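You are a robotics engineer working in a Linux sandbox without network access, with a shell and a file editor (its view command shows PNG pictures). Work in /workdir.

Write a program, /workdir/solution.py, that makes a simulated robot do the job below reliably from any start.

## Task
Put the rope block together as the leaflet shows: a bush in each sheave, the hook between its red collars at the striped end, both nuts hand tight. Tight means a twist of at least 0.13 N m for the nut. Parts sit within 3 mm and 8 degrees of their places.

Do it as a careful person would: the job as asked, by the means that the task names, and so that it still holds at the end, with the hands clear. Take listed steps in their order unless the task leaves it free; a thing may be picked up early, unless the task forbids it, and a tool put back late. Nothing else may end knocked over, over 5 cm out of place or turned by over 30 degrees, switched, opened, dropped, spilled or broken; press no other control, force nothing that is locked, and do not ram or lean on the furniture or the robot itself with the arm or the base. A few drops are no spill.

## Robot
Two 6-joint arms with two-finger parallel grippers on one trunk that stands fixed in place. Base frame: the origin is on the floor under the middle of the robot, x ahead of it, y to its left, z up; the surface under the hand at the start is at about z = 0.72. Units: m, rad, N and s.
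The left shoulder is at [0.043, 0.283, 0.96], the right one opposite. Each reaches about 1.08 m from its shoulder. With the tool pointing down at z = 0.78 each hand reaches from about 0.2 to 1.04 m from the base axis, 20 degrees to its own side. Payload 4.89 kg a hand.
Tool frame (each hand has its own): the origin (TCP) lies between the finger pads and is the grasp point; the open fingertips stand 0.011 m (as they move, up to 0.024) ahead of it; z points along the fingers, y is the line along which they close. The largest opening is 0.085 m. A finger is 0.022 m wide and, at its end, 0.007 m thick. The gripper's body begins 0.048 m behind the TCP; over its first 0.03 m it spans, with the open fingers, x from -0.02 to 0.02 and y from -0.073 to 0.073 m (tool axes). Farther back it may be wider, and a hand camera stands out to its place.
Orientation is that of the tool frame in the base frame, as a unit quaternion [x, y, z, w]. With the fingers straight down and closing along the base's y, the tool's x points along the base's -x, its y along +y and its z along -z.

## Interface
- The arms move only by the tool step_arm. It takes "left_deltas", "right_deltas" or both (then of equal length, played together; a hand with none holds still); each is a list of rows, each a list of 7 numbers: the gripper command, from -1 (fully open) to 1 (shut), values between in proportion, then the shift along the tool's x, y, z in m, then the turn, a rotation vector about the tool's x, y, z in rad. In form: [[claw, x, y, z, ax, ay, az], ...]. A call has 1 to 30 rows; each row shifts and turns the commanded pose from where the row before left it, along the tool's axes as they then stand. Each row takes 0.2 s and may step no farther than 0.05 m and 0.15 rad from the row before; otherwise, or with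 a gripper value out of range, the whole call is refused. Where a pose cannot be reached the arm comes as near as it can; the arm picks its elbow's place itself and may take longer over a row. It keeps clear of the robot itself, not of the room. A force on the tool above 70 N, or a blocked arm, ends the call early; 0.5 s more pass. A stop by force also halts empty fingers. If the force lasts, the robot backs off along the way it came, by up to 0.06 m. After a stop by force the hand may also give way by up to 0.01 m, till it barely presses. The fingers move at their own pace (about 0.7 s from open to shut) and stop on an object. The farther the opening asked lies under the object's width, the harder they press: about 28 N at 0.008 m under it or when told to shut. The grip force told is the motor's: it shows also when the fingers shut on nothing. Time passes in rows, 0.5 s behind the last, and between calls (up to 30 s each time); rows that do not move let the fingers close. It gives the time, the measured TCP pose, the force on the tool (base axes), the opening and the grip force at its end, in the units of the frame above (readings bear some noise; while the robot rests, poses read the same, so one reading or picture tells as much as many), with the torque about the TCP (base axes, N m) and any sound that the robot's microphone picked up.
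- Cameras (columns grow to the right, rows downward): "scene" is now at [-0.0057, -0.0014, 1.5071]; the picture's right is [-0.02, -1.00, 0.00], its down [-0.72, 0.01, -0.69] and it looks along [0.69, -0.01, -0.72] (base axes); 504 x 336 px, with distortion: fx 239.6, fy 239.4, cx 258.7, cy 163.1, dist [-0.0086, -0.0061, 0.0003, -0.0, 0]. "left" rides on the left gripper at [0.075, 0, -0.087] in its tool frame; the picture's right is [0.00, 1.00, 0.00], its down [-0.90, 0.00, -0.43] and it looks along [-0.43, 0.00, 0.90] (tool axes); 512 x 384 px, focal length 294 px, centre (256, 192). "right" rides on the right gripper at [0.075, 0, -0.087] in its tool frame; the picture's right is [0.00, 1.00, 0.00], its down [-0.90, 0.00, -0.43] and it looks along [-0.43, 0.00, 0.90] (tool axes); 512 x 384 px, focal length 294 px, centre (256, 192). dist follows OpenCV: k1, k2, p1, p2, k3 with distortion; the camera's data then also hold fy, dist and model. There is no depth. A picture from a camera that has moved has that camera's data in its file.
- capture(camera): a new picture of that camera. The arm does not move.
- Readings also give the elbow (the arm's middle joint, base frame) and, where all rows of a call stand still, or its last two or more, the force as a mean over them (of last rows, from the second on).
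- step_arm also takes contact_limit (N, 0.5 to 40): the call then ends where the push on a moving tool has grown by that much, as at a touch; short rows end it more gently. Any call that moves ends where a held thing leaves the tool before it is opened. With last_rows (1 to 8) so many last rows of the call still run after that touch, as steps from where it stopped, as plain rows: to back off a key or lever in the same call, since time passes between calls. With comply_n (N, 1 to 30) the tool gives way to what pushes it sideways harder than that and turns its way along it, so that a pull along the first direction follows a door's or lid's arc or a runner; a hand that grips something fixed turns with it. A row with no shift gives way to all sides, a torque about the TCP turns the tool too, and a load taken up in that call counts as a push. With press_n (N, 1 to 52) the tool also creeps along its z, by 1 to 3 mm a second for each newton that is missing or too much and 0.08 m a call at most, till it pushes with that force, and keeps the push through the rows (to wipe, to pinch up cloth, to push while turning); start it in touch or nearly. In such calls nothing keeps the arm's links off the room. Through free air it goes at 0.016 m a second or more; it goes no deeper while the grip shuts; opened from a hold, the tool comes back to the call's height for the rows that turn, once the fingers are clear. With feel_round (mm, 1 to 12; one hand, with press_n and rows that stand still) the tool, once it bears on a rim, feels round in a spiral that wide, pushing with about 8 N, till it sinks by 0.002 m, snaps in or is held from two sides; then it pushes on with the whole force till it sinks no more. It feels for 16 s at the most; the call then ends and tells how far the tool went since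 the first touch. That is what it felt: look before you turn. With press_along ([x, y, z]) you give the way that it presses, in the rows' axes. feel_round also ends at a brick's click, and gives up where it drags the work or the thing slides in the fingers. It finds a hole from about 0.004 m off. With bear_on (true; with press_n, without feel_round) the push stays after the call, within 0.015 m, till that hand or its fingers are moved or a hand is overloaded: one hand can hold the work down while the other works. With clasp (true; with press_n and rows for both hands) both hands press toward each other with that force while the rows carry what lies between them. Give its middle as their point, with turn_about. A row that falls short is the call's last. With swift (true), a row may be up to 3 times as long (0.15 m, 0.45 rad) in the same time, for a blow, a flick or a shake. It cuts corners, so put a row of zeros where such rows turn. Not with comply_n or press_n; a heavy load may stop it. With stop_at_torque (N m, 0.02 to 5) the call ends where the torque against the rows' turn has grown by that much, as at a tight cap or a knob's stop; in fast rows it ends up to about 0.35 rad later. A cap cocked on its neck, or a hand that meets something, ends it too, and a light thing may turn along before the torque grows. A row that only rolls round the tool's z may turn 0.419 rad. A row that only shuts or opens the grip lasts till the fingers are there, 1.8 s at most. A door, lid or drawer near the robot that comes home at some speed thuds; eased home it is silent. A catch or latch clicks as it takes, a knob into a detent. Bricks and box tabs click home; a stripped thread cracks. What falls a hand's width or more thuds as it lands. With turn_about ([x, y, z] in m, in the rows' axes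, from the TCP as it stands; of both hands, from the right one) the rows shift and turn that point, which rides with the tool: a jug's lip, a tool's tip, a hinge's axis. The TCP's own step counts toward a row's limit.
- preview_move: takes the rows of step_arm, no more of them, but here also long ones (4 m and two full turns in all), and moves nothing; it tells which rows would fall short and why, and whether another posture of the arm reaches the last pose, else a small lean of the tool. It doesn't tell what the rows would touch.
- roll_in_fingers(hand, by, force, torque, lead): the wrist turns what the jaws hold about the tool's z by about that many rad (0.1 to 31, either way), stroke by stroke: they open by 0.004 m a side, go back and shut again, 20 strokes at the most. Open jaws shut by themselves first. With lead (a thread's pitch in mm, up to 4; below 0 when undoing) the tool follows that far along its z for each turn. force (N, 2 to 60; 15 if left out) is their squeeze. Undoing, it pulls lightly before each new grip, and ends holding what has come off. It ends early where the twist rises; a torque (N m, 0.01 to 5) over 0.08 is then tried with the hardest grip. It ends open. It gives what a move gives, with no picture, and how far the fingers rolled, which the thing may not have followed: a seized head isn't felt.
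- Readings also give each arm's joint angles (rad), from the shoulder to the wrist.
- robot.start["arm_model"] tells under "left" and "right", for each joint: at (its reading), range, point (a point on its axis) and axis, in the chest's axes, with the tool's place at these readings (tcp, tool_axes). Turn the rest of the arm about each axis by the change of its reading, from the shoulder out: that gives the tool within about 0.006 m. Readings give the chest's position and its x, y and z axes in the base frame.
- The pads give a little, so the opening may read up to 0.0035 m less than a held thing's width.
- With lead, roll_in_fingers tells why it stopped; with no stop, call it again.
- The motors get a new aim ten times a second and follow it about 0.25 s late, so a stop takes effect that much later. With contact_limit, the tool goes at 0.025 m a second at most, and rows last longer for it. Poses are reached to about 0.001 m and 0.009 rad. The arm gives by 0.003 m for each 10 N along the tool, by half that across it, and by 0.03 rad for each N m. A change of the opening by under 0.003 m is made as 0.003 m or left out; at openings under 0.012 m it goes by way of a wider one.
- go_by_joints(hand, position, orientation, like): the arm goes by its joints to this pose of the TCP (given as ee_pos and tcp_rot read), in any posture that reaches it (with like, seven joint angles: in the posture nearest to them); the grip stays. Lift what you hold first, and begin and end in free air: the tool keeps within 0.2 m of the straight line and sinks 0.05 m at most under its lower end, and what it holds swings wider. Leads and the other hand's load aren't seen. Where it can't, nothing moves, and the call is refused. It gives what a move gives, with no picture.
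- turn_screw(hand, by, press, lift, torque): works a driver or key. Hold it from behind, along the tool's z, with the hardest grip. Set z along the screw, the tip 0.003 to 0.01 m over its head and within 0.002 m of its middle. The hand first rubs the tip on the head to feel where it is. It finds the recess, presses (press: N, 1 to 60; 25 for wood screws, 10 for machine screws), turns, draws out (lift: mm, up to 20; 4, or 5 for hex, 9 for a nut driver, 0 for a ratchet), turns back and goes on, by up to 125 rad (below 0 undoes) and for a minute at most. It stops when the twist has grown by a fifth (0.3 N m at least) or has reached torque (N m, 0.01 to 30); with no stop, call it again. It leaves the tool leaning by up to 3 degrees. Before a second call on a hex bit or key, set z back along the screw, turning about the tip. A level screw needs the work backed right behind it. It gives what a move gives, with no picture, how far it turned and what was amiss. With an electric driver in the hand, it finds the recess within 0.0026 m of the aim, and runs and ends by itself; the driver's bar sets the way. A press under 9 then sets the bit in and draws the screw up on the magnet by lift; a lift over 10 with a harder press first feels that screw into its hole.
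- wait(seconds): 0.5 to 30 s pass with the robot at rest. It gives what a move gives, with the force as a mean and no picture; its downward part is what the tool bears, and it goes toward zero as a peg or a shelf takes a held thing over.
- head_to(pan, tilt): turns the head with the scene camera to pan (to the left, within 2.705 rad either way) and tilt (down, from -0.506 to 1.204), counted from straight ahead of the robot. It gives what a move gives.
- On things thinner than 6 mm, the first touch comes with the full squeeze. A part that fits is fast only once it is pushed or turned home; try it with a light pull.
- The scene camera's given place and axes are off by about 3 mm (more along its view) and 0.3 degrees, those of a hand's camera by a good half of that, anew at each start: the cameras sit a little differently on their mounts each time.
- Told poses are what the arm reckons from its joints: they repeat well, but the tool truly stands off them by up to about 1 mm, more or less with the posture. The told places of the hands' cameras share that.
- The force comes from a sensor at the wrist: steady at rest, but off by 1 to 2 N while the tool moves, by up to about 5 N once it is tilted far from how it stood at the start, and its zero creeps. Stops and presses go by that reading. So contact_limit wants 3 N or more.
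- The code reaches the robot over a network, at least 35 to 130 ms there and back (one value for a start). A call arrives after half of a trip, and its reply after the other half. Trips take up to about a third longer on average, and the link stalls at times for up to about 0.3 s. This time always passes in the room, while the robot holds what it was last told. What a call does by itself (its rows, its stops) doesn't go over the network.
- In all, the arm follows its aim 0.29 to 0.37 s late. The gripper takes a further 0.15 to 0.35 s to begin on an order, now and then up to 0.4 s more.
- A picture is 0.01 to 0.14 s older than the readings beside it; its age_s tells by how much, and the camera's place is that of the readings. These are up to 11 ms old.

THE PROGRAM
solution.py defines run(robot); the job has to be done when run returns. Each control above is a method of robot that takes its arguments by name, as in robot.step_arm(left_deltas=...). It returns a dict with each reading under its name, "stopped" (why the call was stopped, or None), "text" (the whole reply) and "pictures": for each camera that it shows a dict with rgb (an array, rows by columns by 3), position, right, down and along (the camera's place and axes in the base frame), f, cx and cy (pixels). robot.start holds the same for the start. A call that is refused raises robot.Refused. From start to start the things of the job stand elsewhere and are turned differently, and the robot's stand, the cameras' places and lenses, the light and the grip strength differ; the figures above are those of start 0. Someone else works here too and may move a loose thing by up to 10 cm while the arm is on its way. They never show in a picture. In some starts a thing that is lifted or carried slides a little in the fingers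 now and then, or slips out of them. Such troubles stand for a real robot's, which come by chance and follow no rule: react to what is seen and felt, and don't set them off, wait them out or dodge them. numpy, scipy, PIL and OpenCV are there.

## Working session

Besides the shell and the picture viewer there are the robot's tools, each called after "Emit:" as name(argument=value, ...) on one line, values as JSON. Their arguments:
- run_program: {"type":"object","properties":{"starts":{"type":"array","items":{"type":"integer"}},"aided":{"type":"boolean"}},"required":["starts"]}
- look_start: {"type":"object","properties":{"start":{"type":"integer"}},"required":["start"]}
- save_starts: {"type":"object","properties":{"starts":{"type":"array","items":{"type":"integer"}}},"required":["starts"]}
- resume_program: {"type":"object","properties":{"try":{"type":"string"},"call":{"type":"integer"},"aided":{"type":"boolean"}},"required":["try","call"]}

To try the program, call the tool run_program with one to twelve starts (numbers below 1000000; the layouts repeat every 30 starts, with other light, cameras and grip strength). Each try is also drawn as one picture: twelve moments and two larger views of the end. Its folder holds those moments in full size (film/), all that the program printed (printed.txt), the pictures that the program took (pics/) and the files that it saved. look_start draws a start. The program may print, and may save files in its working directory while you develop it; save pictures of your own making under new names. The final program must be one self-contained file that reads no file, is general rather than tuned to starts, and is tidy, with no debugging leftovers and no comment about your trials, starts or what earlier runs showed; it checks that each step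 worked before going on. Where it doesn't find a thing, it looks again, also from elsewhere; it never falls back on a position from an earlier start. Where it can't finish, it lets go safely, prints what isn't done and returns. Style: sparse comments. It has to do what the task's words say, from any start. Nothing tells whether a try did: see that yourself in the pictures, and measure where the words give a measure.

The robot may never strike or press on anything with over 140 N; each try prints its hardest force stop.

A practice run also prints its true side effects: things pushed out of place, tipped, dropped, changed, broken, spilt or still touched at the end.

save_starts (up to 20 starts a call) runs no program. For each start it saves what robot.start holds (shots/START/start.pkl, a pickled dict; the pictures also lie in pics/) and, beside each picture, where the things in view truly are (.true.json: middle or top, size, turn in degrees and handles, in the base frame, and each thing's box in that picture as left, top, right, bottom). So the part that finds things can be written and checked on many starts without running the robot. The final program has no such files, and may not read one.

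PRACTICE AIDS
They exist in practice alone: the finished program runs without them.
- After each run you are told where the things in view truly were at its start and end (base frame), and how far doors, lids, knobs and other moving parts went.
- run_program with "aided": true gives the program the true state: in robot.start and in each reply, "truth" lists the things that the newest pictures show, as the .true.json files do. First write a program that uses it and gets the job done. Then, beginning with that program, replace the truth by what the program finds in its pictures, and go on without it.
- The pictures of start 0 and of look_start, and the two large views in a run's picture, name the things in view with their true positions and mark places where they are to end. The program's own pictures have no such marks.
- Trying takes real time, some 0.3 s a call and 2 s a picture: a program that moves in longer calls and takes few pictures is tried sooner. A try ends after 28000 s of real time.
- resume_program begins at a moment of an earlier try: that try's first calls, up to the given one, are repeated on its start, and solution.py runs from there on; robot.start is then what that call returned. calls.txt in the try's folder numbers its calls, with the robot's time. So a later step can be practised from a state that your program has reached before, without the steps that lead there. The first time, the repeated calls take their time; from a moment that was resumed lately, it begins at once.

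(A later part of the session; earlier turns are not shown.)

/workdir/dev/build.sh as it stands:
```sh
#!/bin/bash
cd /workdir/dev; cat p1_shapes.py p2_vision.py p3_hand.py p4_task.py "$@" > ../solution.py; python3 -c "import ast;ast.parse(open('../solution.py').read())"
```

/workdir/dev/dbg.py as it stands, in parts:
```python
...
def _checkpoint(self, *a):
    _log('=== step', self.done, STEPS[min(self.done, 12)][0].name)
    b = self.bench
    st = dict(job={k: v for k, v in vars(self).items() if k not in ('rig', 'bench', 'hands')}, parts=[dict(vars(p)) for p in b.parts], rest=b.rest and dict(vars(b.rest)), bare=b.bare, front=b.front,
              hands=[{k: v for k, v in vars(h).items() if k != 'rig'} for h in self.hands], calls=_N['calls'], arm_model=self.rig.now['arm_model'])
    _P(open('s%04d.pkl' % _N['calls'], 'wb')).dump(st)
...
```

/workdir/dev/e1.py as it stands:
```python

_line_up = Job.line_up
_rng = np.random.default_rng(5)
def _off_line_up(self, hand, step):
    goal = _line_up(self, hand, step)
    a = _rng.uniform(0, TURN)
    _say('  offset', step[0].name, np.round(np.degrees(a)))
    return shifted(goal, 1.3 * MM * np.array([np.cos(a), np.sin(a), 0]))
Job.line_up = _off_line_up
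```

Emit:
run_program(starts=[0], aided=true)

```text
start 0: the program ran to its end; ended at 126 s after 72 calls; force stops 0; side effects: none; picture: runs/015_start0/film.png
truly, at the start (base frame, m): back cheek middle [0.713, -0.013, 0.75], turned 2.0 degrees; middle plate middle [0.743, 0.209, 0.736], turned -56.0 degrees; front cheek middle [0.837, 0.249, 0.736], turned -56.0 degrees; sheave middle [0.628, 0.212, 0.728], turned 75.0 degrees; bronze bush middle [0.606, -0.024, 0.728], turned -109.0 degrees; long spacer middle [0.741, 0.083, 0.728], turned -61.0 degrees; hook collar middle [0.619, -0.082, 0.726], turned -101.0 degrees; sheave middle [0.617, 0.351, 0.728], turned 4.0 degrees; bronze bush middle [0.691, -0.096, 0.728], turned -66.0 degrees; long spacer middle [0.617, 0.11, 0.728], turned 164.0 degrees; hook collar middle [0.763, -0.096, 0.726], turned -94.0 degrees; hook middle [0.86, -0.085, 0.727], turned -114.0 degrees; nut middle [0.581, -0.167, 0.725], turned 71.0 degrees; nut middle [0.591, -0.262, 0.725], turned -70.0 degrees; plate rest middle [0.79, 0.228, 0.727], turned -56.0 degrees
truly, at the end (base frame, m): back cheek middle [0.713, -0.014, 0.75], turned 1.0 degrees; middle plate middle [0.743, 0.209, 0.736], turned -56.0 degrees; front cheek middle [0.837, 0.249, 0.736], turned -56.0 degrees; sheave middle [0.628, 0.212, 0.728], turned 75.0 degrees; bronze bush middle [0.606, -0.024, 0.728], turned -109.0 degrees; long spacer middle [0.741, 0.083, 0.728], turned -61.0 degrees; hook collar middle [0.619, -0.082, 0.726], turned -101.0 degrees; sheave middle [0.617, 0.351, 0.728], turned 4.0 degrees; bronze bush middle [0.691, -0.096, 0.728], turned -66.0 degrees; hook collar middle [0.771, -0.013, 0.73], turned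 -107.0 degrees; hook middle [0.86, -0.085, 0.727], turned -114.0 degrees; nut middle [0.581, -0.167, 0.725], turned 71.0 degrees; nut middle [0.591, -0.262, 0.725], turned -70.0 degrees; stove leg middle [0.677, 0.845, 0.808], turned -90.0 degrees
[52]   offset collar 290.0
[62]   rub collar 1.0 [ 0.6  0.1 -1.6] [0.1, -0.2, -0.5]
[71] Traceback (most recent call last):
  File "solution.py", line 1613, in run
    try: job.work()
         ~~~~~~~~^^
  File "solution.py", line 1507, in work
    self.persist(self.do, step)
    ~~~~~~~~~~~~^^^^^^^^^^^^^^^
  File "solution.py", line 1493, in persist
    return action(*arguments)
  File "solution.py", line 1560, in new
    ctx = before(self, *a, **k) if before else None
          ~~~~~~^^^^^^^^^^^^^^^
  File "solution.py", line 1576, in _checkpoint
    _P(open('s%04d.pkl' % _N['calls'], 'wb')).dump(st)
    ~~~~~~~~~~~~~~~~~~~~~~~~~~~~~~~~~~~~~~~~~~~~~~^^^^
_pickle.PicklingError: Can't pickle <class '<run_path>.Part'>: import of module '<run_path>' failed

[72] END done 1
```

```bash
cd /workdir/dev; sed -i "s/not in ('rig', 'bench', 'hands')/not in ('rig', 'bench', 'hands', 'taken')/" dbg.py; ./build.sh dbg.py e1.py
```

```text
(no output)
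```

Emit:
run_program(starts=[0,22], aided=true)

```text
start 0: the program ran to its end; ended at 1428 s after 717 calls; force stops 0; side effects: none; picture: runs/016_start0/film.png
truly, at the start (base frame, m): back cheek middle [0.713, -0.013, 0.75], turned 2.0 degrees; middle plate middle [0.743, 0.209, 0.736], turned -56.0 degrees; front cheek middle [0.837, 0.249, 0.736], turned -56.0 degrees; sheave middle [0.628, 0.212, 0.728], turned 75.0 degrees; bronze bush middle [0.606, -0.024, 0.728], turned -109.0 degrees; long spacer middle [0.741, 0.083, 0.728], turned -61.0 degrees; hook collar middle [0.619, -0.082, 0.726], turned -101.0 degrees; sheave middle [0.617, 0.351, 0.728], turned 4.0 degrees; bronze bush middle [0.691, -0.096, 0.728], turned -66.0 degrees; long spacer middle [0.617, 0.11, 0.728], turned 164.0 degrees; hook collar middle [0.763, -0.096, 0.726], turned -94.0 degrees; hook middle [0.86, -0.085, 0.727], turned -114.0 degrees; nut middle [0.581, -0.167, 0.725], turned 71.0 degrees; nut middle [0.591, -0.262, 0.725], turned -70.0 degrees; plate rest middle [0.79, 0.228, 0.727], turned -56.0 degrees
truly, at the end (base frame, m): back cheek middle [0.714, -0.018, 0.75], turned -18.0 degrees; middle plate middle [0.69, -0.01, 0.743], turned -17.0 degrees; front cheek middle [0.713, -0.018, 0.764], turned -18.0 degrees; hook middle [0.811, -0.045, 0.743], turned -15.0 degrees; nut middle [0.769, -0.035, 0.771], turned 117.0 degrees; stove leg middle [0.677, 0.845, 0.808], turned -90.0 degrees
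[52]   offset collar 290.0
[81]   offset spacer 291.0
[109]   offset bush 186.0
[114]   rub bush 1.0 [-0.5 -0.2 -0.8] [0.3, -0.2, -0.6]
[135]   offset sheave 103.0
[164]   offset middle plate 19.0
[174]   rub middle plate 1.0 [ 1.   0.7 -1.6] [-0.5, -0.3, -1.1]
[195]   offset hook 138.0
[210] Looking again: the hook has slid in the fingers.
[230]   offset hook 147.0
[258]   offset collar 16.0
[263]   rub collar 1.0 [ 0.1  0.1 -1.8] [-0.8, 0.2, -0.6]
[283]   offset spacer 18.0
[294]   rub spacer 1.0 [-0.2  0.3 -0.9] [-0.5, 0.4, 0.3]
[314]   offset bush 360.0
[343]   offset sheave 235.0
[371]   offset front cheek 84.0
[381]   rub front cheek 1.0 [ 1.   0.7 -1.9] [0.8, -1.8, -2.6]
[387] Looking again: the front cheek has slid in the fingers.
[407]   offset front cheek 157.0
[417]   rub front cheek 1.0 [ 1.   0.3 -1.9] [2.6, -0.5, -2.4]
[423]   rub front cheek 1.0 [-0.1  0.3 -1.5] [0.7, -0.5, -1.9]
[445]   offset nut 351.0
[534]   offset nut 323.0
[544]   rub nut 1.0 [ 1.   0.4 -1.9] [0.1, 0.1, -0.5]
[626] take_hold hook
[636] take_hold hook
[646] take_hold hook
[656] take_hold hook
[662] Looking again: the hook does not point along the block.
[666] take_hold hook
[676] take_hold hook
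[686] take_hold hook
[696] take_hold hook
[702] Looking again: the hook does not point along the block.
[706] take_hold hook
[717] END done 13

start 22: the program ran to its end; ended at 1260 s after 650 calls; force stops 0; side effects: none; picture: runs/016_start22/film.png
truly, at the start (base frame, m): back cheek middle [0.771, -0.109, 0.75], turned 12.0 degrees; middle plate middle [0.75, 0.231, 0.736], turned -93.0 degrees; front cheek middle [0.849, 0.206, 0.736], turned -93.0 degrees; sheave middle [0.652, 0.106, 0.728], turned 166.0 degrees; bronze bush middle [0.574, -0.131, 0.728], turned -77.0 degrees; long spacer middle [0.89, -0.252, 0.728], turned -34.0 degrees; hook collar middle [0.728, -0.251, 0.726], turned -68.0 degrees; sheave middle [0.592, 0.233, 0.728], turned -79.0 degrees; bronze bush middle [0.6, -0.212, 0.728], turned -104.0 degrees; long spacer middle [0.632, -0.132, 0.728], turned -115.0 degrees; hook collar middle [0.728, -0.32, 0.726], turned -74.0 degrees; hook middle [0.817, -0.271, 0.727], turned -98.0 degrees; nut middle [0.624, -0.383, 0.725], turned -81.0 degrees; nut middle [0.562, -0.358, 0.725], turned -89.0 degrees; plate rest middle [0.8, 0.217, 0.727], turned -93.0 degrees
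truly, at the end (base frame, m): back cheek middle [0.773, -0.11, 0.75], turned 13.0 degrees; middle plate middle [0.749, -0.115, 0.743], turned 13.0 degrees; front cheek middle [0.773, -0.11, 0.764], turned 13.0 degrees; sheave middle [0.765, -0.111, 0.732], turned 150.0 degrees; long spacer middle [0.716, -0.123, 0.753], turned -21.0 degrees; sheave middle [0.765, -0.112, 0.753], turned -112.0 degrees; long spacer middle [0.716, -0.123, 0.732], turned -115.0 degrees; hook middle [0.871, -0.087, 0.743], turned 12.0 degrees; nut middle [0.716, -0.123, 0.771], turned -11.0 degrees; pan ring middle [0.785, 0.595, 0.724], turned -90.0 degrees; leg holder middle [0.735, 0.73, 0.738], turned -90.0 degrees
[50]   offset collar 290.0
[57]   rub collar 1.0 [ 0.2  0.2 -1.3] [0.5, -0.4, -0.3]
[78]   offset spacer 291.0
[89]   rub spacer 1.0 [-0.5  0.  -0.4] [0.6, -0.1, -0.9]
[98] Looking again: the spacer is not in its place.
[102] take_hold spacer
[123]   offset bush 186.0
[146]   offset sheave 103.0
[174]   offset middle plate 19.0
[185]   rub middle plate 1.0 [0.  0.4 0. ] [-0.5, 1.1, -0.2]
[212]   offset hook 138.0
[235]   offset collar 147.0
[241]   rub collar 1.0 [-0.5  0.1 -0.8] [2.1, -0.5, -1.0]
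[262]   offset spacer 16.0
[273]   offset spacer 18.0
[283]   rub spacer 1.0 [-0.2 -0.4 -1.4] [0.5, 0.1, -0.6]
[303]   offset bush 360.0
[313]   rub bush 1.0 [ 0.3  0.3 -0.3] [-0.8, 0.2, 2.0]
[315]   rub bush 1.5 [ 1.2 -0.1 -1.7] [-0.2, -0.8, -0.5]
[335]   offset sheave 235.0
[346]   rub sheave 1.0 [ 0.   0.6 -1.4] [2.6, 0.8, -2.2]
[366] Looking again: the front cheek slipped out of the fingers.
[383]   offset front cheek 84.0
[391]   rub front cheek 1.0 [ 0.2  0.4 -1.5] [-0.7, -0.1, -0.8]
[393]   rub front cheek 1.5 [ 0.2 -0.1 -1.6] [-0.3, 1.6, -1.8]
[399] Looking again: the front cheek has slid in the fingers.
[400] Looking again: the front cheek slipped out of the fingers.
[413] Looking again: the front cheek is not between the fingers.
[430]   offset front cheek 157.0
[444]   rub front cheek 1.0 [ 0.3  0.5 -1.2] [3.5, -0.9, 0.4]
[446]   rub front cheek 1.5 [-0.1 -0.1 -0.5] [-1.0, 0.8, -1.9]
[469]   offset nut 351.0
[479]   rub nut 1.0 [-0.4 -0.3 -1.8] [0.0, 0.3, -0.5]
[567]   offset nut 323.0
[577]   rub nut 1.0 [ 0.  -0.4 -2.2] [0.3, 0.3, -0.9]
[650] END done 13
```

```bash
cd /workdir; grep -v "refit\|block OK\|  gap\|stroke None\|  take \|lower False" runs/016_start0/log.txt | sed -n '/step 0/,$p' | cut -c1-190 | sed 's/at \[[^]]*\] //' | sed -n '1,215p'
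```

```text
[40 73s] === step 0 collar
[40 73s] take collar right [764. -92. 720.] twist -0 spare 0.134
[52 90s]   held collar m0.99 s0.61 c1.00 -12.7 err [ 0.5  0.3 -0.6] tilt 0 moved [-0.  0. -0.] tilt 0.2 gap 0.0239
[52 90s]   offset collar 290.0
[59 102s]   home [0.57 0.13] -> [ 0.17 -0.37] dyaw -0.08 n 5
[60 103s]   rest [ 0.   -0.1   0.3   0.01  0.01  0.02] z 809.4
[62 107s]   rest [ 0.4   0.7  -0.6  -0.02  0.1   0.01] z 802.3
[69 118s]   on_pin YES collar m0.91 s0.80 c1.00 1.0 err [-0.1  0.7  2.5] tilt 0 off [-0.59 -0.5   2.55] tilt 0.7 swing 0.0
[69 118s] === step 1 spacer
[69 118s] take spacer right [742.  86. 720.] twist 2 spare 0.061
[81 134s]   held spacer m0.86 s0.48 c0.99 -28.7 err [1.  1.5 0.2] tilt 0 moved [-0.    0.03 -0.  ] tilt 0.2 gap 0.017
[81 134s]   offset spacer 291.0
[88 147s]   home [ 0.06 -0.27] -> [0.16 0.13] dyaw -0.00 n 5
[89 148s]   rest [ 0.5   0.7  -0.2  -0.11  0.07  0.02] z 808.9
[91 152s]   rest [ 0.2   0.4  -0.2  -0.05  0.03  0.02] z 802.6
[98 163s]   on_pin YES spacer m0.94 s0.79 c0.93 1.1 err [ 1.3  0.9 -0.1] tilt 0 off [ 0.03 -0.2  -0.75] tilt 0.3 swing -0.0
[98 163s] === step 2 bush
[98 163s] take bush right [692. -95. 719.] twist -1 spare 0.201
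[109 177s]   held bush m0.95 s0.52 c0.98 -13.8 err [ 0.7  0.5 -0.1] tilt 0 moved [-0.07 -0.09  0.  ] tilt 0.2 gap 0.0201
[109 177s]   offset bush 186.0
[111 181s]   home [ 0.18 -0.04] -> [ 0.18 -0.04] dyaw 0.01 n 0
[112 182s]   rest [ 0.5   0.5   0.1  -0.08  0.09  0.02] z 797.1
[113 185s]   lower True left 2.1 xy [0.49 0.16] [0.5, 0.2, -0.3]
[114 188s]   rub bush 1.0 [-0.5 -0.2 -0.8] [0.3, -0.2, -0.6]
[116 191s]   rest [ 0.1  -0.2  -0.6  -0.01 -0.01  0.02] z 791.1
[118 196s]   lower True left 1.5 xy [0.09 0.26] [0.0, 0.4, 0.3]
[123 202s]   on_pin YES bush m0.91 s0.78 c1.00 1.1 err [-0.1  1.1  1.7] tilt 0 off [-0.5   0.23  1.34] tilt 1.2 swing 0.0
[123 202s] === step 3 sheave
[123 202s] take sheave right [627. 210. 720.] twist 6 spare 0.062
[135 219s]   held sheave m0.94 s0.89 c0.89 -43.9 err [0.1 0.5 0.3] tilt 0 moved [0.01 0.01 0.04] tilt 0.3 gap 0.0577
[135 219s]   offset sheave 103.0
[142 233s]   home [-0.19  0.47] -> [0.11 0.27] dyaw 0.21 n 5
[143 235s]   rest [-0.2   0.7  -1.5  -0.11 -0.02  0.02] z 765.4
[145 238s]   rest [ 0.3   0.4  -1.9  -0.06  0.04  0.02] z 759.8
[152 247s]   on_pin YES sheave m0.95 s0.88 c0.97 1.1 err [ 1.3  0.3 -0.2] tilt 0 off [-0.19  0.72 -0.05] tilt 0.7 swing 0.0
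[152 247s] === step 4 middle plate
[152 247s] take middle plate left [751. 193. 733.] twist -48 spare 0.185
[164 268s]   held middle plate m0.94 s0.83 c1.00 0.7 err [-0.7 -0.9 -0.6] tilt 0 dyaw -0.3 moved [ 0.03 -0.03 -0.09] tilt 0.0 gap 0.066
[164 268s]   offset middle plate 19.0
[167 274s]   home [ 0.01 -0.04] -> [ 0.01 -0.04] dyaw 0.15 n 1
[168 275s]   rest [ 0.1   0.3  -1.8  -0.04  0.    0.03] z 796.2
[170 279s]   rest [-1.9   0.6  -1.5  -0.06 -0.08  0.01] z 790.0
[172 281s]   rest [-0.1  -0.3  -1.3   0.04 -0.02  0.02] z 784.7
[173 283s]   lower True left 2.8 xy [-0.55 -0.52] [-0.6, 0.8, -0.2]
[174 287s]   rub middle plate 1.0 [ 1.   0.7 -1.6] [-0.5, -0.3, -1.1]
[176 290s]   rest [-0.1   0.1  -1.4   0.   -0.02  0.02] z 778.5
[183 299s]   on_pin YES middle plate m0.99 s0.89 c1.00 1.2 err [-1.  -1.2  0.1] tilt 0 dyaw 0.2 off [0.03 0.4  0.45] tilt 0.2 swing 0.1
[183 299s] === step 5 hook
[183 299s] take hook right [877. -44. 720.] twist -89 spare 0.037
[195 322s]   held hook m0.94 s0.67 c0.93 1.1 err [-0.5  1.1 -0.5] tilt 0 dyaw 0.1 moved [-0.06 -0.06  0.01] tilt 0.1 gap 0.0127
[195 322s]   offset hook 138.0
[202 335s]   home [-0.44  0.27] -> [-0.44  0.37] dyaw -0.23 n 5
[203 336s]   rest [ 0.2   0.3  -1.   -0.04  0.04  0.03] z 809.3
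[205 340s]   rest [ 0.9   0.3  -0.2  -0.14 -0.01  0.06] z 803.3
[206 342s]   lower True left 19.3 xy [ 0.73 -0.56] [0.8, -0.5, -1.9]
[207 344s]   lower True left 23.4 xy [ 0.83 -0.36] [0.2, -0.6, -1.6]
[210 347s] TROUBLE the hook has slid in the fingers
[210 347s]   held hook m0.37 s0.68 c0.94 0.3 err [ 0.5  1.9 -7.7] tilt 12 dyaw 0.3 moved [0. 0. 0.] tilt 0.1 gap 0.0127
[213 358s]   lower True left 4.6 xy [0.7 0.1] [-0.6, 0.1, -1.0]
[215 361s] === step 5 hook
[218 367s]   on_pin NO hook m0.17 s0.89 c0.00 -16.3 err [-48.   61.   12.4] tilt 0 dyaw 97.7 off [ 1.4  -1.15  0.15] tilt 5.0 swing -18.5
[218 367s] take hook right [877. -45. 720.] twist -88 spare 0.037
[230 388s]   held hook m0.88 s0.68 c0.92 2.1 err [-0.   1.7  0.3] tilt 0 dyaw 0.1 moved [-0.06 -0.02 -0.01] tilt 0.1 gap 0.0127
[230 388s]   offset hook 147.0
[237 401s]   home [0.1  0.26] -> [ 0.4  -0.04] dyaw 0.05 n 5
[238 402s]   rest [-0.2   0.1  -1.1   0.   -0.02  0.01] z 809.9
[240 406s]   rest [-0.2   0.5  -1.3  -0.07 -0.05  0.03] z 803.9
[247 416s]   on_pin YES hook m0.90 s0.89 c0.99 3.1 err [-0.3  1.1 -0.1] tilt 5 dyaw 0.1 off [-0.96 -0.27  1.18] tilt 4.8 swing 0.8
[247 416s] === step 6 collar
[247 416s] take collar right [620. -82. 720.] twist -4 spare 0.259
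[258 432s]   held collar m1.00 s0.59 c0.99 -12.7 err [ 0.2  0.4 -0.3] tilt 0 moved [-0.02  0.03  0.  ] tilt 0.2 gap 0.0236
[258 432s]   offset collar 16.0
[260 435s]   home [-0.06  0.24] -> [-0.06  0.24] dyaw 0.05 n 0
[261 437s]   rest [-0.1  -0.1   0.    0.01  0.    0.02] z 807.9
[262 439s]   lower True left 1.7 xy [-0.12 -0.26] [-0.7, 0.1, 0.0]
[263 443s]   rub collar 1.0 [ 0.1  0.1 -1.8] [-0.8, 0.2, -0.6]
[265 445s]   rest [-0.2   0.1  -0.4  -0.02  0.02  0.02] z 801.5
[272 455s]   on_pin YES collar m0.70 s0.79 c1.00 1.4 err [ 1.1  0.7 -0.3] tilt 5 off [-0.04 -0.07  0.93] tilt 1.6 swing -0.0
[272 455s] === step 7 spacer
[272 455s] take spacer right [617. 111. 720.] twist -4 spare 0.141
[283 470s]   held spacer m0.90 s0.51 c0.98 -28.5 err [ 0.7  0.8 -0.3] tilt 0 moved [-0.03  0.01  0.  ] tilt 0.2 gap 0.0177
[283 470s]   offset spacer 18.0
[290 482s]   home [ 0.55 -0.  ] -> [-0.25  0.3 ] dyaw 0.28 n 5
[291 484s]   rest [ 0.    0.3   0.2  -0.06 -0.01  0.02] z 808.8
[293 487s]   rest [-0.6  -0.5   2.5  -0.11  0.03  0.01] z 804.6
[294 491s]   rub spacer 1.0 [-0.2  0.3 -0.9] [-0.5, 0.4, 0.3]
[296 494s]   rest [-0.4   0.4   0.1  -0.07 -0.01  0.  ] z 803.5
[303 504s]   on_pin YES spacer m0.90 s0.78 c1.00 1.8 err [-0.2  1.2  3.3] tilt 0 off [0.18 0.16 2.67] tilt 1.0 swing -0.0
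[303 504s] === step 8 bush
[303 504s] take bush right [606. -22. 720.] twist 5 spare 0.237
[314 518s]   held bush m0.93 s0.54 c0.96 -28.2 err [ 0.5  0.7 -0.4] tilt 1 moved [-0.05 -0.14  0.  ] tilt 0.2 gap 0.0201
[314 518s]   offset bush 360.0
[321 532s]   home [0.69 0.4 ] -> [-0.41 -0.2 ] dyaw 0.12 n 5
[322 533s]   rest [-0.3   0.1   0.   -0.02 -0.04  0.03] z 797.6
[324 537s]   rest [-1.5   1.   -0.7   0.08 -0.01  0.01] z 791.2
[331 546s]   on_pin YES bush m0.94 s0.81 c1.00 1.8 err [0.4 0.4 0.9] tilt 0 off [ 0.01 -0.09  0.63] tilt 0.9 swing -0.0
[331 546s] === step 9 sheave
[331 546s] take sheave left [617. 349. 720.] twist -7 spare 0.355
[343 567s]   held sheave m0.95 s0.89 c0.93 1.6 err [-0.6 -0.9 -0.6] tilt 0 moved [-0.06 -0.01 -0.02] tilt 0.2 gap 0.0577
[343 567s]   offset sheave 235.0
[350 580s]   home [0.45 0.07] -> [0.15 0.27] dyaw 0.12 n 5
[351 582s]   rest [ 0.1   0.6  -1.4  -0.07  0.04  0.01] z 786.3
[353 585s]   rest [ 0.1   0.2  -2.1  -0.02  0.    0.01] z 779.8
[355 589s]   lower True left 1.0 xy [ 0.27 -0.01] [0.1, 0.5, -1.9]
[360 595s]   on_pin YES sheave m0.89 s0.91 c0.97 1.7 err [-1.  -0.9  0.9] tilt 0 off [-1.01 -0.44  1.23] tilt 0.5 swing -0.0
[360 595s] === step 10 front cheek
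[360 595s] take front cheek left [831. 254. 734.] twist -54 spare 0.122
[371 612s]   held front cheek m0.90 s0.84 c1.00 1.4 err [-1.  -1.5  0.2] tilt 0 dyaw -0.6 moved [ 0.01 -0.01 -0.09] tilt 0.2 gap 0.066
[371 612s]   offset front cheek 84.0
[378 625s]   home [ 0.27 -0.63] -> [-0.73 -0.03] dyaw 0.14 n 5
[379 627s]   rest [-0.3   0.7  -1.6  -0.07 -0.02  0.03] z 796.7
[380 629s]   lower True left 2.1 xy [-0.2  -0.52] [0.1, 0.1, -1.8]
[381 633s]   rub front cheek 1.0 [ 1.   0.7 -1.9] [0.8, -1.8, -2.6]
[383 635s]   rest [ 0.3  -1.5  -2.2  -0.03  0.05 -0.1 ] z 791.3
[384 636s]   lower True left 2.7 xy [0.7  0.18] [1.2, 0.1, -1.9]
[387 639s] TROUBLE the front cheek has slid in the fingers
[387 639s]   held front cheek m0.50 s0.89 c0.98 1.0 err [-1.  -1.1 -1.6] tilt 6 dyaw 0.0 moved [0. 0. 0.] tilt 0.2 gap 0.066
[390 649s]   lower True left 1.7 xy [-0.08 -0.09] [0.0, 0.4, -1.4]
[392 652s] === step 10 front cheek
[395 656s]   on_pin NO front cheek m0.33 s0.87 c0.03 2.5 err [-124.3 -261.7   25.3] tilt 0 dyaw 58.5 off [-1.13 -0.76 -2.47] tilt 1.4 swing 0.4
[395 656s] take front cheek left [830. 253. 734.] twist -53 spare 0.123
[407 675s]   held front cheek m0.90 s0.83 c1.00 1.9 err [-0.3 -1.7 -0.4] tilt 0 dyaw -0.1 moved [ 0.01 -0.01  0.01] tilt 0.3 gap 0.066
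[407 675s]   offset front cheek 157.0
[414 689s]   home [ 0.28 -0.24] -> [-0.32 -0.04] dyaw -0.21 n 5
[415 690s]   rest [ 0.1   0.4  -2.   -0.05  0.01  0.01] z 796.1
[416 692s]   lower True left 2.5 xy [-0.34 -0.84] [-0.4, 0.2, -2.2]
[417 696s]   rub front cheek 1.0 [ 1.   0.3 -1.9] [2.6, -0.5, -2.4]
[419 698s]   rest [ 2.5  -0.3  -2.4  -0.14 -0.02  0.03] z 791.0
[421 701s]   rest [ 0.    0.1  -1.5  -0.03  0.    0.01] z 783.7
[422 703s]   lower True left 2.7 xy [ 0.46 -0.64] [1.3, 0.2, -1.6]
[423 707s]   rub front cheek 1.0 [-0.1  0.3 -1.5] [0.7, -0.5, -1.9]
[425 710s]   rest [ 0.    0.   -2.1   0.   -0.01  0.  ] z 778.3
[432 717s]   on_pin YES front cheek m0.96 s0.87 c1.00 1.5 err [-1.2 -1.1  0.2] tilt 1 dyaw -0.5 off [-0.34  0.2   1.37] tilt 1.0 swing 0.0
[432 717s] === step 11 nut
[432 717s] take nut left [ 592. -258.  720.] twist 4 spare 0.048
[445 738s]   held nut m0.96 s0.69 c0.99 94.6 err [-0.2 -1.4  0.3] tilt 0 dyaw 0.6 moved [ 0.01 -0.02 -0.01] tilt 0.1 gap 0.0167
[445 738s]   offset nut 351.0
[447 741s]   home [-0.15 -0.11] -> [-0.15 -0.11] dyaw -0.15 n 0
[448 742s]   rest [ 0.2   0.4   0.   -0.06  0.03  0.02] z 809.9
[450 746s]   rest [ 0.4   0.4  -0.5  -0.01  0.05  0.02] z 804.5
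[451 747s]   lower True left 9.0 xy [-0.06 -0.11] [-0.1, 0.7, -0.6]
[503 950s]    stopped: stopped in row 4 (left hand): the torque grew by the amount asked; the commanded pose is now the measured one
[503 950s]   stroke stopped in row 4 (left hand): the torque z 795.5 yaw 55 [0.2, -0.2, -0.5] [0.04, 0.0, -0.09] 0.0167
[506 954s]   rest [ 0.    0.6   0.   -0.09 -0.01  0.  ] z 793.6
[508 957s]   twist 0.08 yaw 53.7 0.0167
[509 959s]   twist 0.1 yaw 52.3 0.0167
[510 960s]   twist 0.12 yaw 50.9 0.0167
[511 962s]   twist 0.14 yaw 49.5 0.017
[512 964s]   twist 0.1 yaw 48.2 0.017
[513 965s]   twist 0.15 yaw 46.5 0.017
[514 967s]   twist 0.14 yaw 45.2 0.017
[515 968s]   twist 0.22 yaw 43.9 0.017
[516 970s]   twist 0.19 yaw 42.3 0.017
[517 972s]   twist 0.17 yaw 41.0 0.017
[518 973s]   twist 0.22 yaw 39.6 0.017
[523 980s]   on_pin YES nut m0.97 s0.82 c1.00 10.9 err [-1.  -0.5  0.1] tilt 0 dyaw -0.1 off [0.59 0.96 0.21] tilt 0.5 swing 9.7
[523 980s] === step 12 nut
[523 980s] take nut left [ 580. -168.  720.] twist 19 spare 0.126
[534 998s]   held nut m1.00 s0.69 c0.94 98.2 err [-0.5 -1.2  0.3] tilt 0 dyaw 0.2 moved [-0.01 -0.   -0.01] tilt 0.2 gap 0.0167
[534 998s]   offset nut 323.0
[541 1010s]   home [-0.35 -0.16] -> [-0.75  0.34] dyaw 0.10 n 5
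[542 1011s]   rest [-0.5   0.4  -0.2  -0.05 -0.08  0.02] z 809.2
[543 1013s]   lower True left 2.6 xy [-0.55  0.13] [-0.2, -0.2, 0.4]
[544 1017s]   rub nut 1.0 [ 1.   0.4 -1.9] [0.1, 0.1, -0.5]
[546 1020s]   rest [ 0.    0.3  -0.5  -0.05 -0.02  0.02] z 804.0
[547 1021s]   lower True left 9.1 xy [0.65 0.93] [0.3, 0.6, 0.1]
[600 1226s]    stopped: stopped in row 3 (left hand): the torque grew by the amount asked; the commanded pose is now the measured one
[600 1226s]   stroke stopped in row 3 (left hand): the torque z 792.7 yaw 61 [-0.3, 0.7, -0.2] [-0.08, -0.03, -0.1] 0.0167
[603 1230s]   rest [-0.2   0.2  -0.2  -0.03 -0.03  0.02] z 793.5
[605 1233s]   twist 0.08 yaw 60.0 0.0167
[606 1235s]   twist 0.08 yaw 58.6 0.017
[607 1236s]   twist 0.09 yaw 57.2 0.017
[608 1238s]   twist 0.08 yaw 55.8 0.017
[609 1240s]   twist 0.15 yaw 54.3 0.017
[610 1241s]   twist 0.1 yaw 52.9 0.017
[611 1243s]   twist 0.14 yaw 51.6 0.017
[612 1244s]   twist 0.23 yaw 50.2 0.017
[613 1246s]   twist 0.17 yaw 48.7 0.017
[614 1248s]   twist 0.19 yaw 47.3 0.017
[615 1249s]   twist 0.15 yaw 46.1 0.017
[616 1251s]   twist 0.2 yaw 44.7 0.017
[617 1252s]   twist 0.24 yaw 42.9 0.017
[618 1254s]   twist 0.19 yaw 41.7 0.017
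[619 1256s]   twist 0.22 yaw 40.1 0.017
[624 1262s]   on_pin YES nut m0.83 s0.85 c1.00 13.5 err [-0.6 -1.7  2.5] tilt 0 dyaw 0.5 off [-0.12 -0.43  2.3 ] tilt 0.3 swing 14.8
[624 1262s] === step 13 nut
[626 1264s]   on_pin YES hook m1.00 s0.54 c0.99 3.4 err [-1.4  0.  -0.5] tilt 0 dyaw -0.6 off [ 0.16  0.35 -0.42] tilt 0.8 swing 4.7
[626 1264s] take_hold hook
[636 1282s]   on_pin YES hook m0.99 s0.55 c1.00 0.7 err [-1.7  0.1 -0.2] tilt 0 dyaw -0.3 off [ 0.1  -0.13 -0.22] tilt 0.5 swing 4.5
[636 1282s] take_hold hook
[646 1299s]   on_pin YES hook m0.99 s0.54 c0.99 -1.6 err [-1.7 -0.   0.5] tilt 0 dyaw 0.4 off [-0.27 -0.66  0.75] tilt 0.2 swing 4.4
[646 1299s] take_hold hook
[656 1317s]   on_pin YES hook m0.99 s0.54 c0.99 -3.8 err [-1.7 -1.   0.4] tilt 0 dyaw 0.2 off [-0.29 -0.69  0.48] tilt 0.2 swing 4.3
[656 1317s] take_hold hook
[662 1330s] TROUBLE the hook does not point along the block
[663 1332s] === step 13 nut
[666 1334s]   on_pin YES hook m0.99 s0.54 c0.99 -5.7 err [-1.9 -0.5  0.7] tilt 0 dyaw 0.3 off [-0.31 -1.14  0.62] tilt 0.2 swing 4.2
[666 1334s] take_hold hook
[676 1352s]   on_pin YES hook m0.99 s0.54 c0.99 -7.8 err [-2.  -1.2  0.4] tilt 0 dyaw 1.2 off [-0.3  -1.16  0.47] tilt 0.3 swing 4.1
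[676 1352s] take_hold hook
[686 1370s]   on_pin YES hook m0.99 s0.54 c0.99 -9.2 err [-2.3 -0.3  0.4] tilt 0 dyaw 0.8 off [-0.23 -1.17  0.52] tilt 0.3 swing 4.1
[686 1370s] take_hold hook
[696 1388s]   on_pin YES hook m1.00 s0.54 c0.99 -11.4 err [-1.3 -0.6  0.2] tilt 0 dyaw -0.4 off [-0.23 -0.35  0.3 ] tilt 0.6 swing 3.2
[696 1388s] take_hold hook
[702 1401s] TROUBLE the hook does not point along the block
[703 1403s] === step 13 nut
[706 1405s]   on_pin YES hook m1.00 s0.54 c0.99 -13.0 err [-1.6  0.1  0.2] tilt 0 dyaw 0.0 off [-0.27 -0.3   0.25] tilt 0.5 swing 2.9
[706 1405s] take_hold hook
[716 1423s]   on_pin YES hook m0.99 s0.55 c1.00 -14.6 err [-1.7 -0.3 -0.4] tilt 0 dyaw 0.4 off [ 0.06 -0.14 -0.34] tilt 0.5 swing 2.8
[717 1428s] END done 13
```

```bash
cd /workdir; grep -v "block OK\|  gap\|stroke None\|lower False" runs/016_start22/log.txt | cut -c1-190 | sed 's/at \[[^]]*\] //' > /tmp/l.txt; grep -n "on_pin\|calibrated\|survey" /tmp/l.txt | cut -c1-170; sed -n '/step 10/,/step 11/p' /tmp/l.txt; grep "twist [0-9-]*\.[0-9]* yaw" /tmp/l.txt | awk '{printf "%s ",$4}'
```

```text
1:[18 31s] survey (0.28, 0.0) missing [] [('spacer', np.float64(0.54), [892.0, -255.0])]
2:[27 52s] calibrated left True table 720.0 [1.04 2.07 2.54]
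3:[38 74s] calibrated right True table 720.1 [-1.29 -0.38  4.66]
17:[66 116s]   on_pin YES collar m0.88 s0.81 c1.00 11.1 err [-1.4 -0.5  3.4] tilt 0 off [-1.04  0.2   3.09] tilt 1.4 swing 0.0
30:[98 165s]   on_pin YES spacer m0.85 s0.80 c0.66 12.0 err [-0.6 -0.2  5.2] tilt 0 off [-1.05 -0.32  4.26] tilt 0.5 swing 0.0
33:[102 169s]   on_pin YES spacer m0.80 s0.79 c0.67 12.0 err [-0.6 -0.5  5.2] tilt 0 off [-1.06 -0.32  4.23] tilt 0.6 swing -0.0
36:[112 185s]   on_pin YES spacer m0.85 s0.68 c0.71 12.1 err [ 0.3 -0.4 -0. ] tilt 0 off [ 0.81 -0.1  -1.  ] tilt 0.3 swing -0.0
47:[135 217s]   on_pin YES bush m0.86 s0.80 c0.99 12.2 err [-1.4 -0.8  4.4] tilt 0 off [-1.31 -0.3   3.56] tilt 2.3 swing 0.0
58:[161 255s]   on_pin YES sheave m0.87 s0.88 c1.00 11.9 err [-0.2 -0.6  0.8] tilt 0 off [-0.28  0.64  0.44] tilt 0.6 swing 0.0
73:[198 315s]   on_pin YES middle plate m0.98 s0.88 c1.00 11.8 err [0.9 1.2 0.1] tilt 0 dyaw -0.2 off [ 0.32 -0.07  0.31] tilt 0.3 swing -0.3
84:[224 356s]   on_pin YES hook m0.89 s0.88 c0.99 12.1 err [-1.1 -0.1  0.9] tilt 5 dyaw 0.1 off [-0.78 -0.1   0.68] tilt 4.5 swing -0.4
97:[250 395s]   on_pin YES collar m0.61 s0.77 c1.00 12.0 err [ 1.2 -0.  -2.5] tilt 5 off [ 0.58  0.53 -1.19] tilt 0.9 swing 0.0
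118:[292 461s]   on_pin YES spacer m0.76 s0.76 c0.97 12.1 err [ 0.6 -0.3  2.3] tilt 0 off [ 0.78 -0.26  1.1 ] tilt 1.6 swing 0.0
133:[324 510s]   on_pin YES bush m0.82 s0.80 c0.99 12.8 err [-0.2 -0.4  1. ] tilt 0 off [0.28 0.09 0.05] tilt 1.7 swing -0.0
146:[355 559s]   on_pin YES sheave m0.84 s0.92 c1.00 12.9 err [-0.3 -0.6  0.8] tilt 0 off [-0.65 -0.51  0.31] tilt 0.2 swing 0.0
155:[372 588s]   on_pin NO front cheek m0.27 s0.87 c0.04 13.0 err [ -75.2 -324.7   26.9] tilt 0 dyaw 99.0 off [-0.22 -1.16 -0.94] tilt 1.0 swing 0.1
175:[406 645s]   on_pin NO front cheek m0.27 s0.87 c0.04 13.7 err [ -42.4 -202.    40.7] tilt 0 dyaw 51.7 off [-0.29 -1.07 -1.21] tilt 1.0 swing -0.1
181:[418 665s]   on_pin NO front cheek m0.28 s0.87 c0.03 13.0 err [ -42.7 -199.6   42.5] tilt 0 dyaw 51.0 off [-0.29  1.24  0.43] tilt 1.4 swing -0.8
197:[455 724s]   on_pin YES front cheek m0.98 s0.87 c1.00 14.3 err [0.8 2.2 0.2] tilt 1 dyaw 0.3 off [-0.16 -0.07  1.19] tilt 1.1 swing -0.2
225:[554 991s]   on_pin YES nut m0.95 s0.82 c1.00 50.7 err [ 0.7 -1.   2.8] tilt 0 dyaw 0.7 off [ 0.11 -0.15  2.03] tilt 1.0 swing 36.5
248:[647 1253s]   on_pin YES nut m0.92 s0.83 c1.00 54.6 err [ 0.4 -0.8  2.8] tilt 0 dyaw -0.4 off [ 0.06 -0.16  2.27] tilt 1.1 swing 41.7
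250:[649 1255s]   on_pin YES hook m0.93 s0.53 c0.99 12.7 err [-1.   0.6 -0.1] tilt 0 dyaw 0.7 off [-0.79 -0.89 -0.12] tilt 0.2 swing -0.2
[355 559s] === step 10 front cheek
[355 559s] take front cheek left [850. 216. 734.] twist -88 spare 0.095
[358 566s]   refit front cheek m1.00 s1.00 c0.99 -92.8 err [0.8 1.4 0.1] tilt 0 dyaw 0.2
[361 572s]   refit front cheek m0.99 s1.00 c0.99 -92.8 err [0.8 1.6 0.1] tilt 0 dyaw 0.2
[365 577s]   refit front cheek m0.96 s0.82 c0.99 -92.7 err [0.8 1.6 0. ] tilt 0 dyaw 0.3
[366 579s]    stopped: stopped in row 4 (left hand): the held thing left the tool; the commanded pose is now the measured one
[366 579s] TROUBLE the front cheek slipped out of the fingers
[370 584s] === step 10 front cheek
[372 588s]   on_pin NO front cheek m0.27 s0.87 c0.04 13.0 err [ -75.2 -324.7   26.9] tilt 0 dyaw 99.0 off [-0.22 -1.16 -0.94] tilt 1.0 swing 0.1
[372 588s] take front cheek left [850. 223. 734.] twist -82 spare 0.097
[374 592s]   refit front cheek m1.00 s1.00 c0.99 -86.1 err [1.3 1.6 0. ] tilt 0 dyaw -0.1
[377 598s]   refit front cheek m0.98 s1.00 c1.00 -86.1 err [ 1.   1.4 -0. ] tilt 0 dyaw -0.1
[380 601s]   refit front cheek m0.95 s0.85 c0.99 -86.6 err [1.3 1.5 0.1] tilt 0 dyaw 0.4
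[383 606s]   held front cheek m0.90 s0.85 c1.00 13.1 err [1.  1.5 0.4] tilt 0 dyaw 0.1 moved [ 0.01 -0.   -0.04] tilt 0.4 gap 0.0659
[383 606s]   offset front cheek 84.0
[388 615s]   home [0.51 0.16] -> [0.01 0.06] dyaw -0.01 n 3
[389 616s]   rest [-0.6   0.8  -2.   -0.14 -0.1   0.  ] z 800.3
[390 618s]   lower True left 3.9 xy [0.87 0.16] [-0.2, 1.0, -1.5]
[391 622s]   rub front cheek 1.0 [ 0.2  0.4 -1.5] [-0.7, -0.1, -0.8]
[392 624s]   lower True left 0.4 xy [0.97 0.46] [0.5, 0.2, -1.8]
[393 627s]   rub front cheek 1.5 [ 0.2 -0.1 -1.6] [-0.3, 1.6, -1.8]
[395 630s]   rest [-0.8   0.8  -1.6  -0.13 -0.1   0.04] z 794.2
[396 631s]   lower True left 3.3 xy [1.47 0.56] [-0.7, 1.2, -1.2]
[399 634s] TROUBLE the front cheek has slid in the fingers
[399 634s]   held front cheek m0.33 s0.91 c0.85 10.5 err [1.7 1.6 0.5] tilt 8 dyaw -1.5 moved [0. 0. 0.] tilt 0.4 gap 0.0659
[400 636s]    stopped: stopped in row 10 (left hand): the held thing left the tool; the commanded pose is now the measured one
[400 636s] TROUBLE the front cheek slipped out of the fingers
[404 641s] === step 10 front cheek
[406 645s]   on_pin NO front cheek m0.27 s0.87 c0.04 13.7 err [ -42.4 -202.    40.7] tilt 0 dyaw 51.7 off [-0.29 -1.07 -1.21] tilt 1.0 swing -0.1
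[406 645s] take front cheek left [810.  98. 720.] twist -25 spare 0.095
[408 647s]   refit front cheek m0.99 s1.00 c1.00 -38.4 err [0.9 1.9 0. ] tilt 0 dyaw -0.4
[411 653s]   refit front cheek m0.98 s1.00 c1.00 -38.4 err [1.  1.8 0.1] tilt 0 dyaw -0.4
[413 658s] TROUBLE the front cheek is not between the fingers
[415 661s] === step 10 front cheek
[418 665s]   on_pin NO front cheek m0.28 s0.87 c0.03 13.0 err [ -42.7 -199.6   42.5] tilt 0 dyaw 51.0 off [-0.29  1.24  0.43] tilt 1.4 swing -0.8
[418 665s] take front cheek left [810.  99. 720.] twist -25 spare 0.095
[420 667s]   refit front cheek m0.99 s1.00 c1.00 -38.3 err [1.5 2.1 0. ] tilt 0 dyaw -0.3
[424 675s]   refit front cheek m0.98 s1.00 c1.00 -38.3 err [1.2 2.  0.1] tilt 0 dyaw -0.3
[427 679s]   refit front cheek m0.96 s0.88 c1.00 -38.6 err [1.  2.1 0.2] tilt 0 dyaw 0.4
[430 683s]   held front cheek m0.91 s0.88 c1.00 13.6 err [ 0.9  1.9 -0. ] tilt 0 dyaw -0.4 moved [-0.01 -0.01 -0.06] tilt 0.2 gap 0.0659
[430 683s]   offset front cheek 157.0
[437 696s]   home [ 0.56 -0.12] -> [-0.14 -0.62] dyaw 0.29 n 5
[438 697s]   rest [-0.5   1.3  -1.7  -0.18 -0.08  0.03] z 801.0
[440 700s]   rest [ 0.8   0.8  -0.4  -0.2  -0.16 -0.04] z 796.0
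[442 703s]   rest [ 2.9   0.5   0.3  -0.18 -0.17 -0.05] z 789.2
[443 704s]   lower True left 4.5 xy [ 0.86 -0.52] [0.3, 0.9, -1.1]
[444 708s]   rub front cheek 1.0 [ 0.3  0.5 -1.2] [3.5, -0.9, 0.4]
[445 709s]   lower True left 2.0 xy [0.96 0.08] [0.0, 0.6, -2.2]
[446 713s]   rub front cheek 1.5 [-0.1 -0.1 -0.5] [-1.0, 0.8, -1.9]
[448 716s]   rest [-0.3   0.3  -0.4  -0.1   0.02  0.03] z 783.0
[455 724s]   on_pin YES front cheek m0.98 s0.87 c1.00 14.3 err [0.8 2.2 0.2] tilt 1 dyaw 0.3 off [-0.16 -0.07  1.19] tilt 1.1 swing -0.2
[455 724s] === step 11 nut
0.1 0.1 0.12 0.12 0.19 0.18 0.16 0.2 0.2 0.21 0.21 0.13 0.16 0.15 0.16 0.24 0.28 
```

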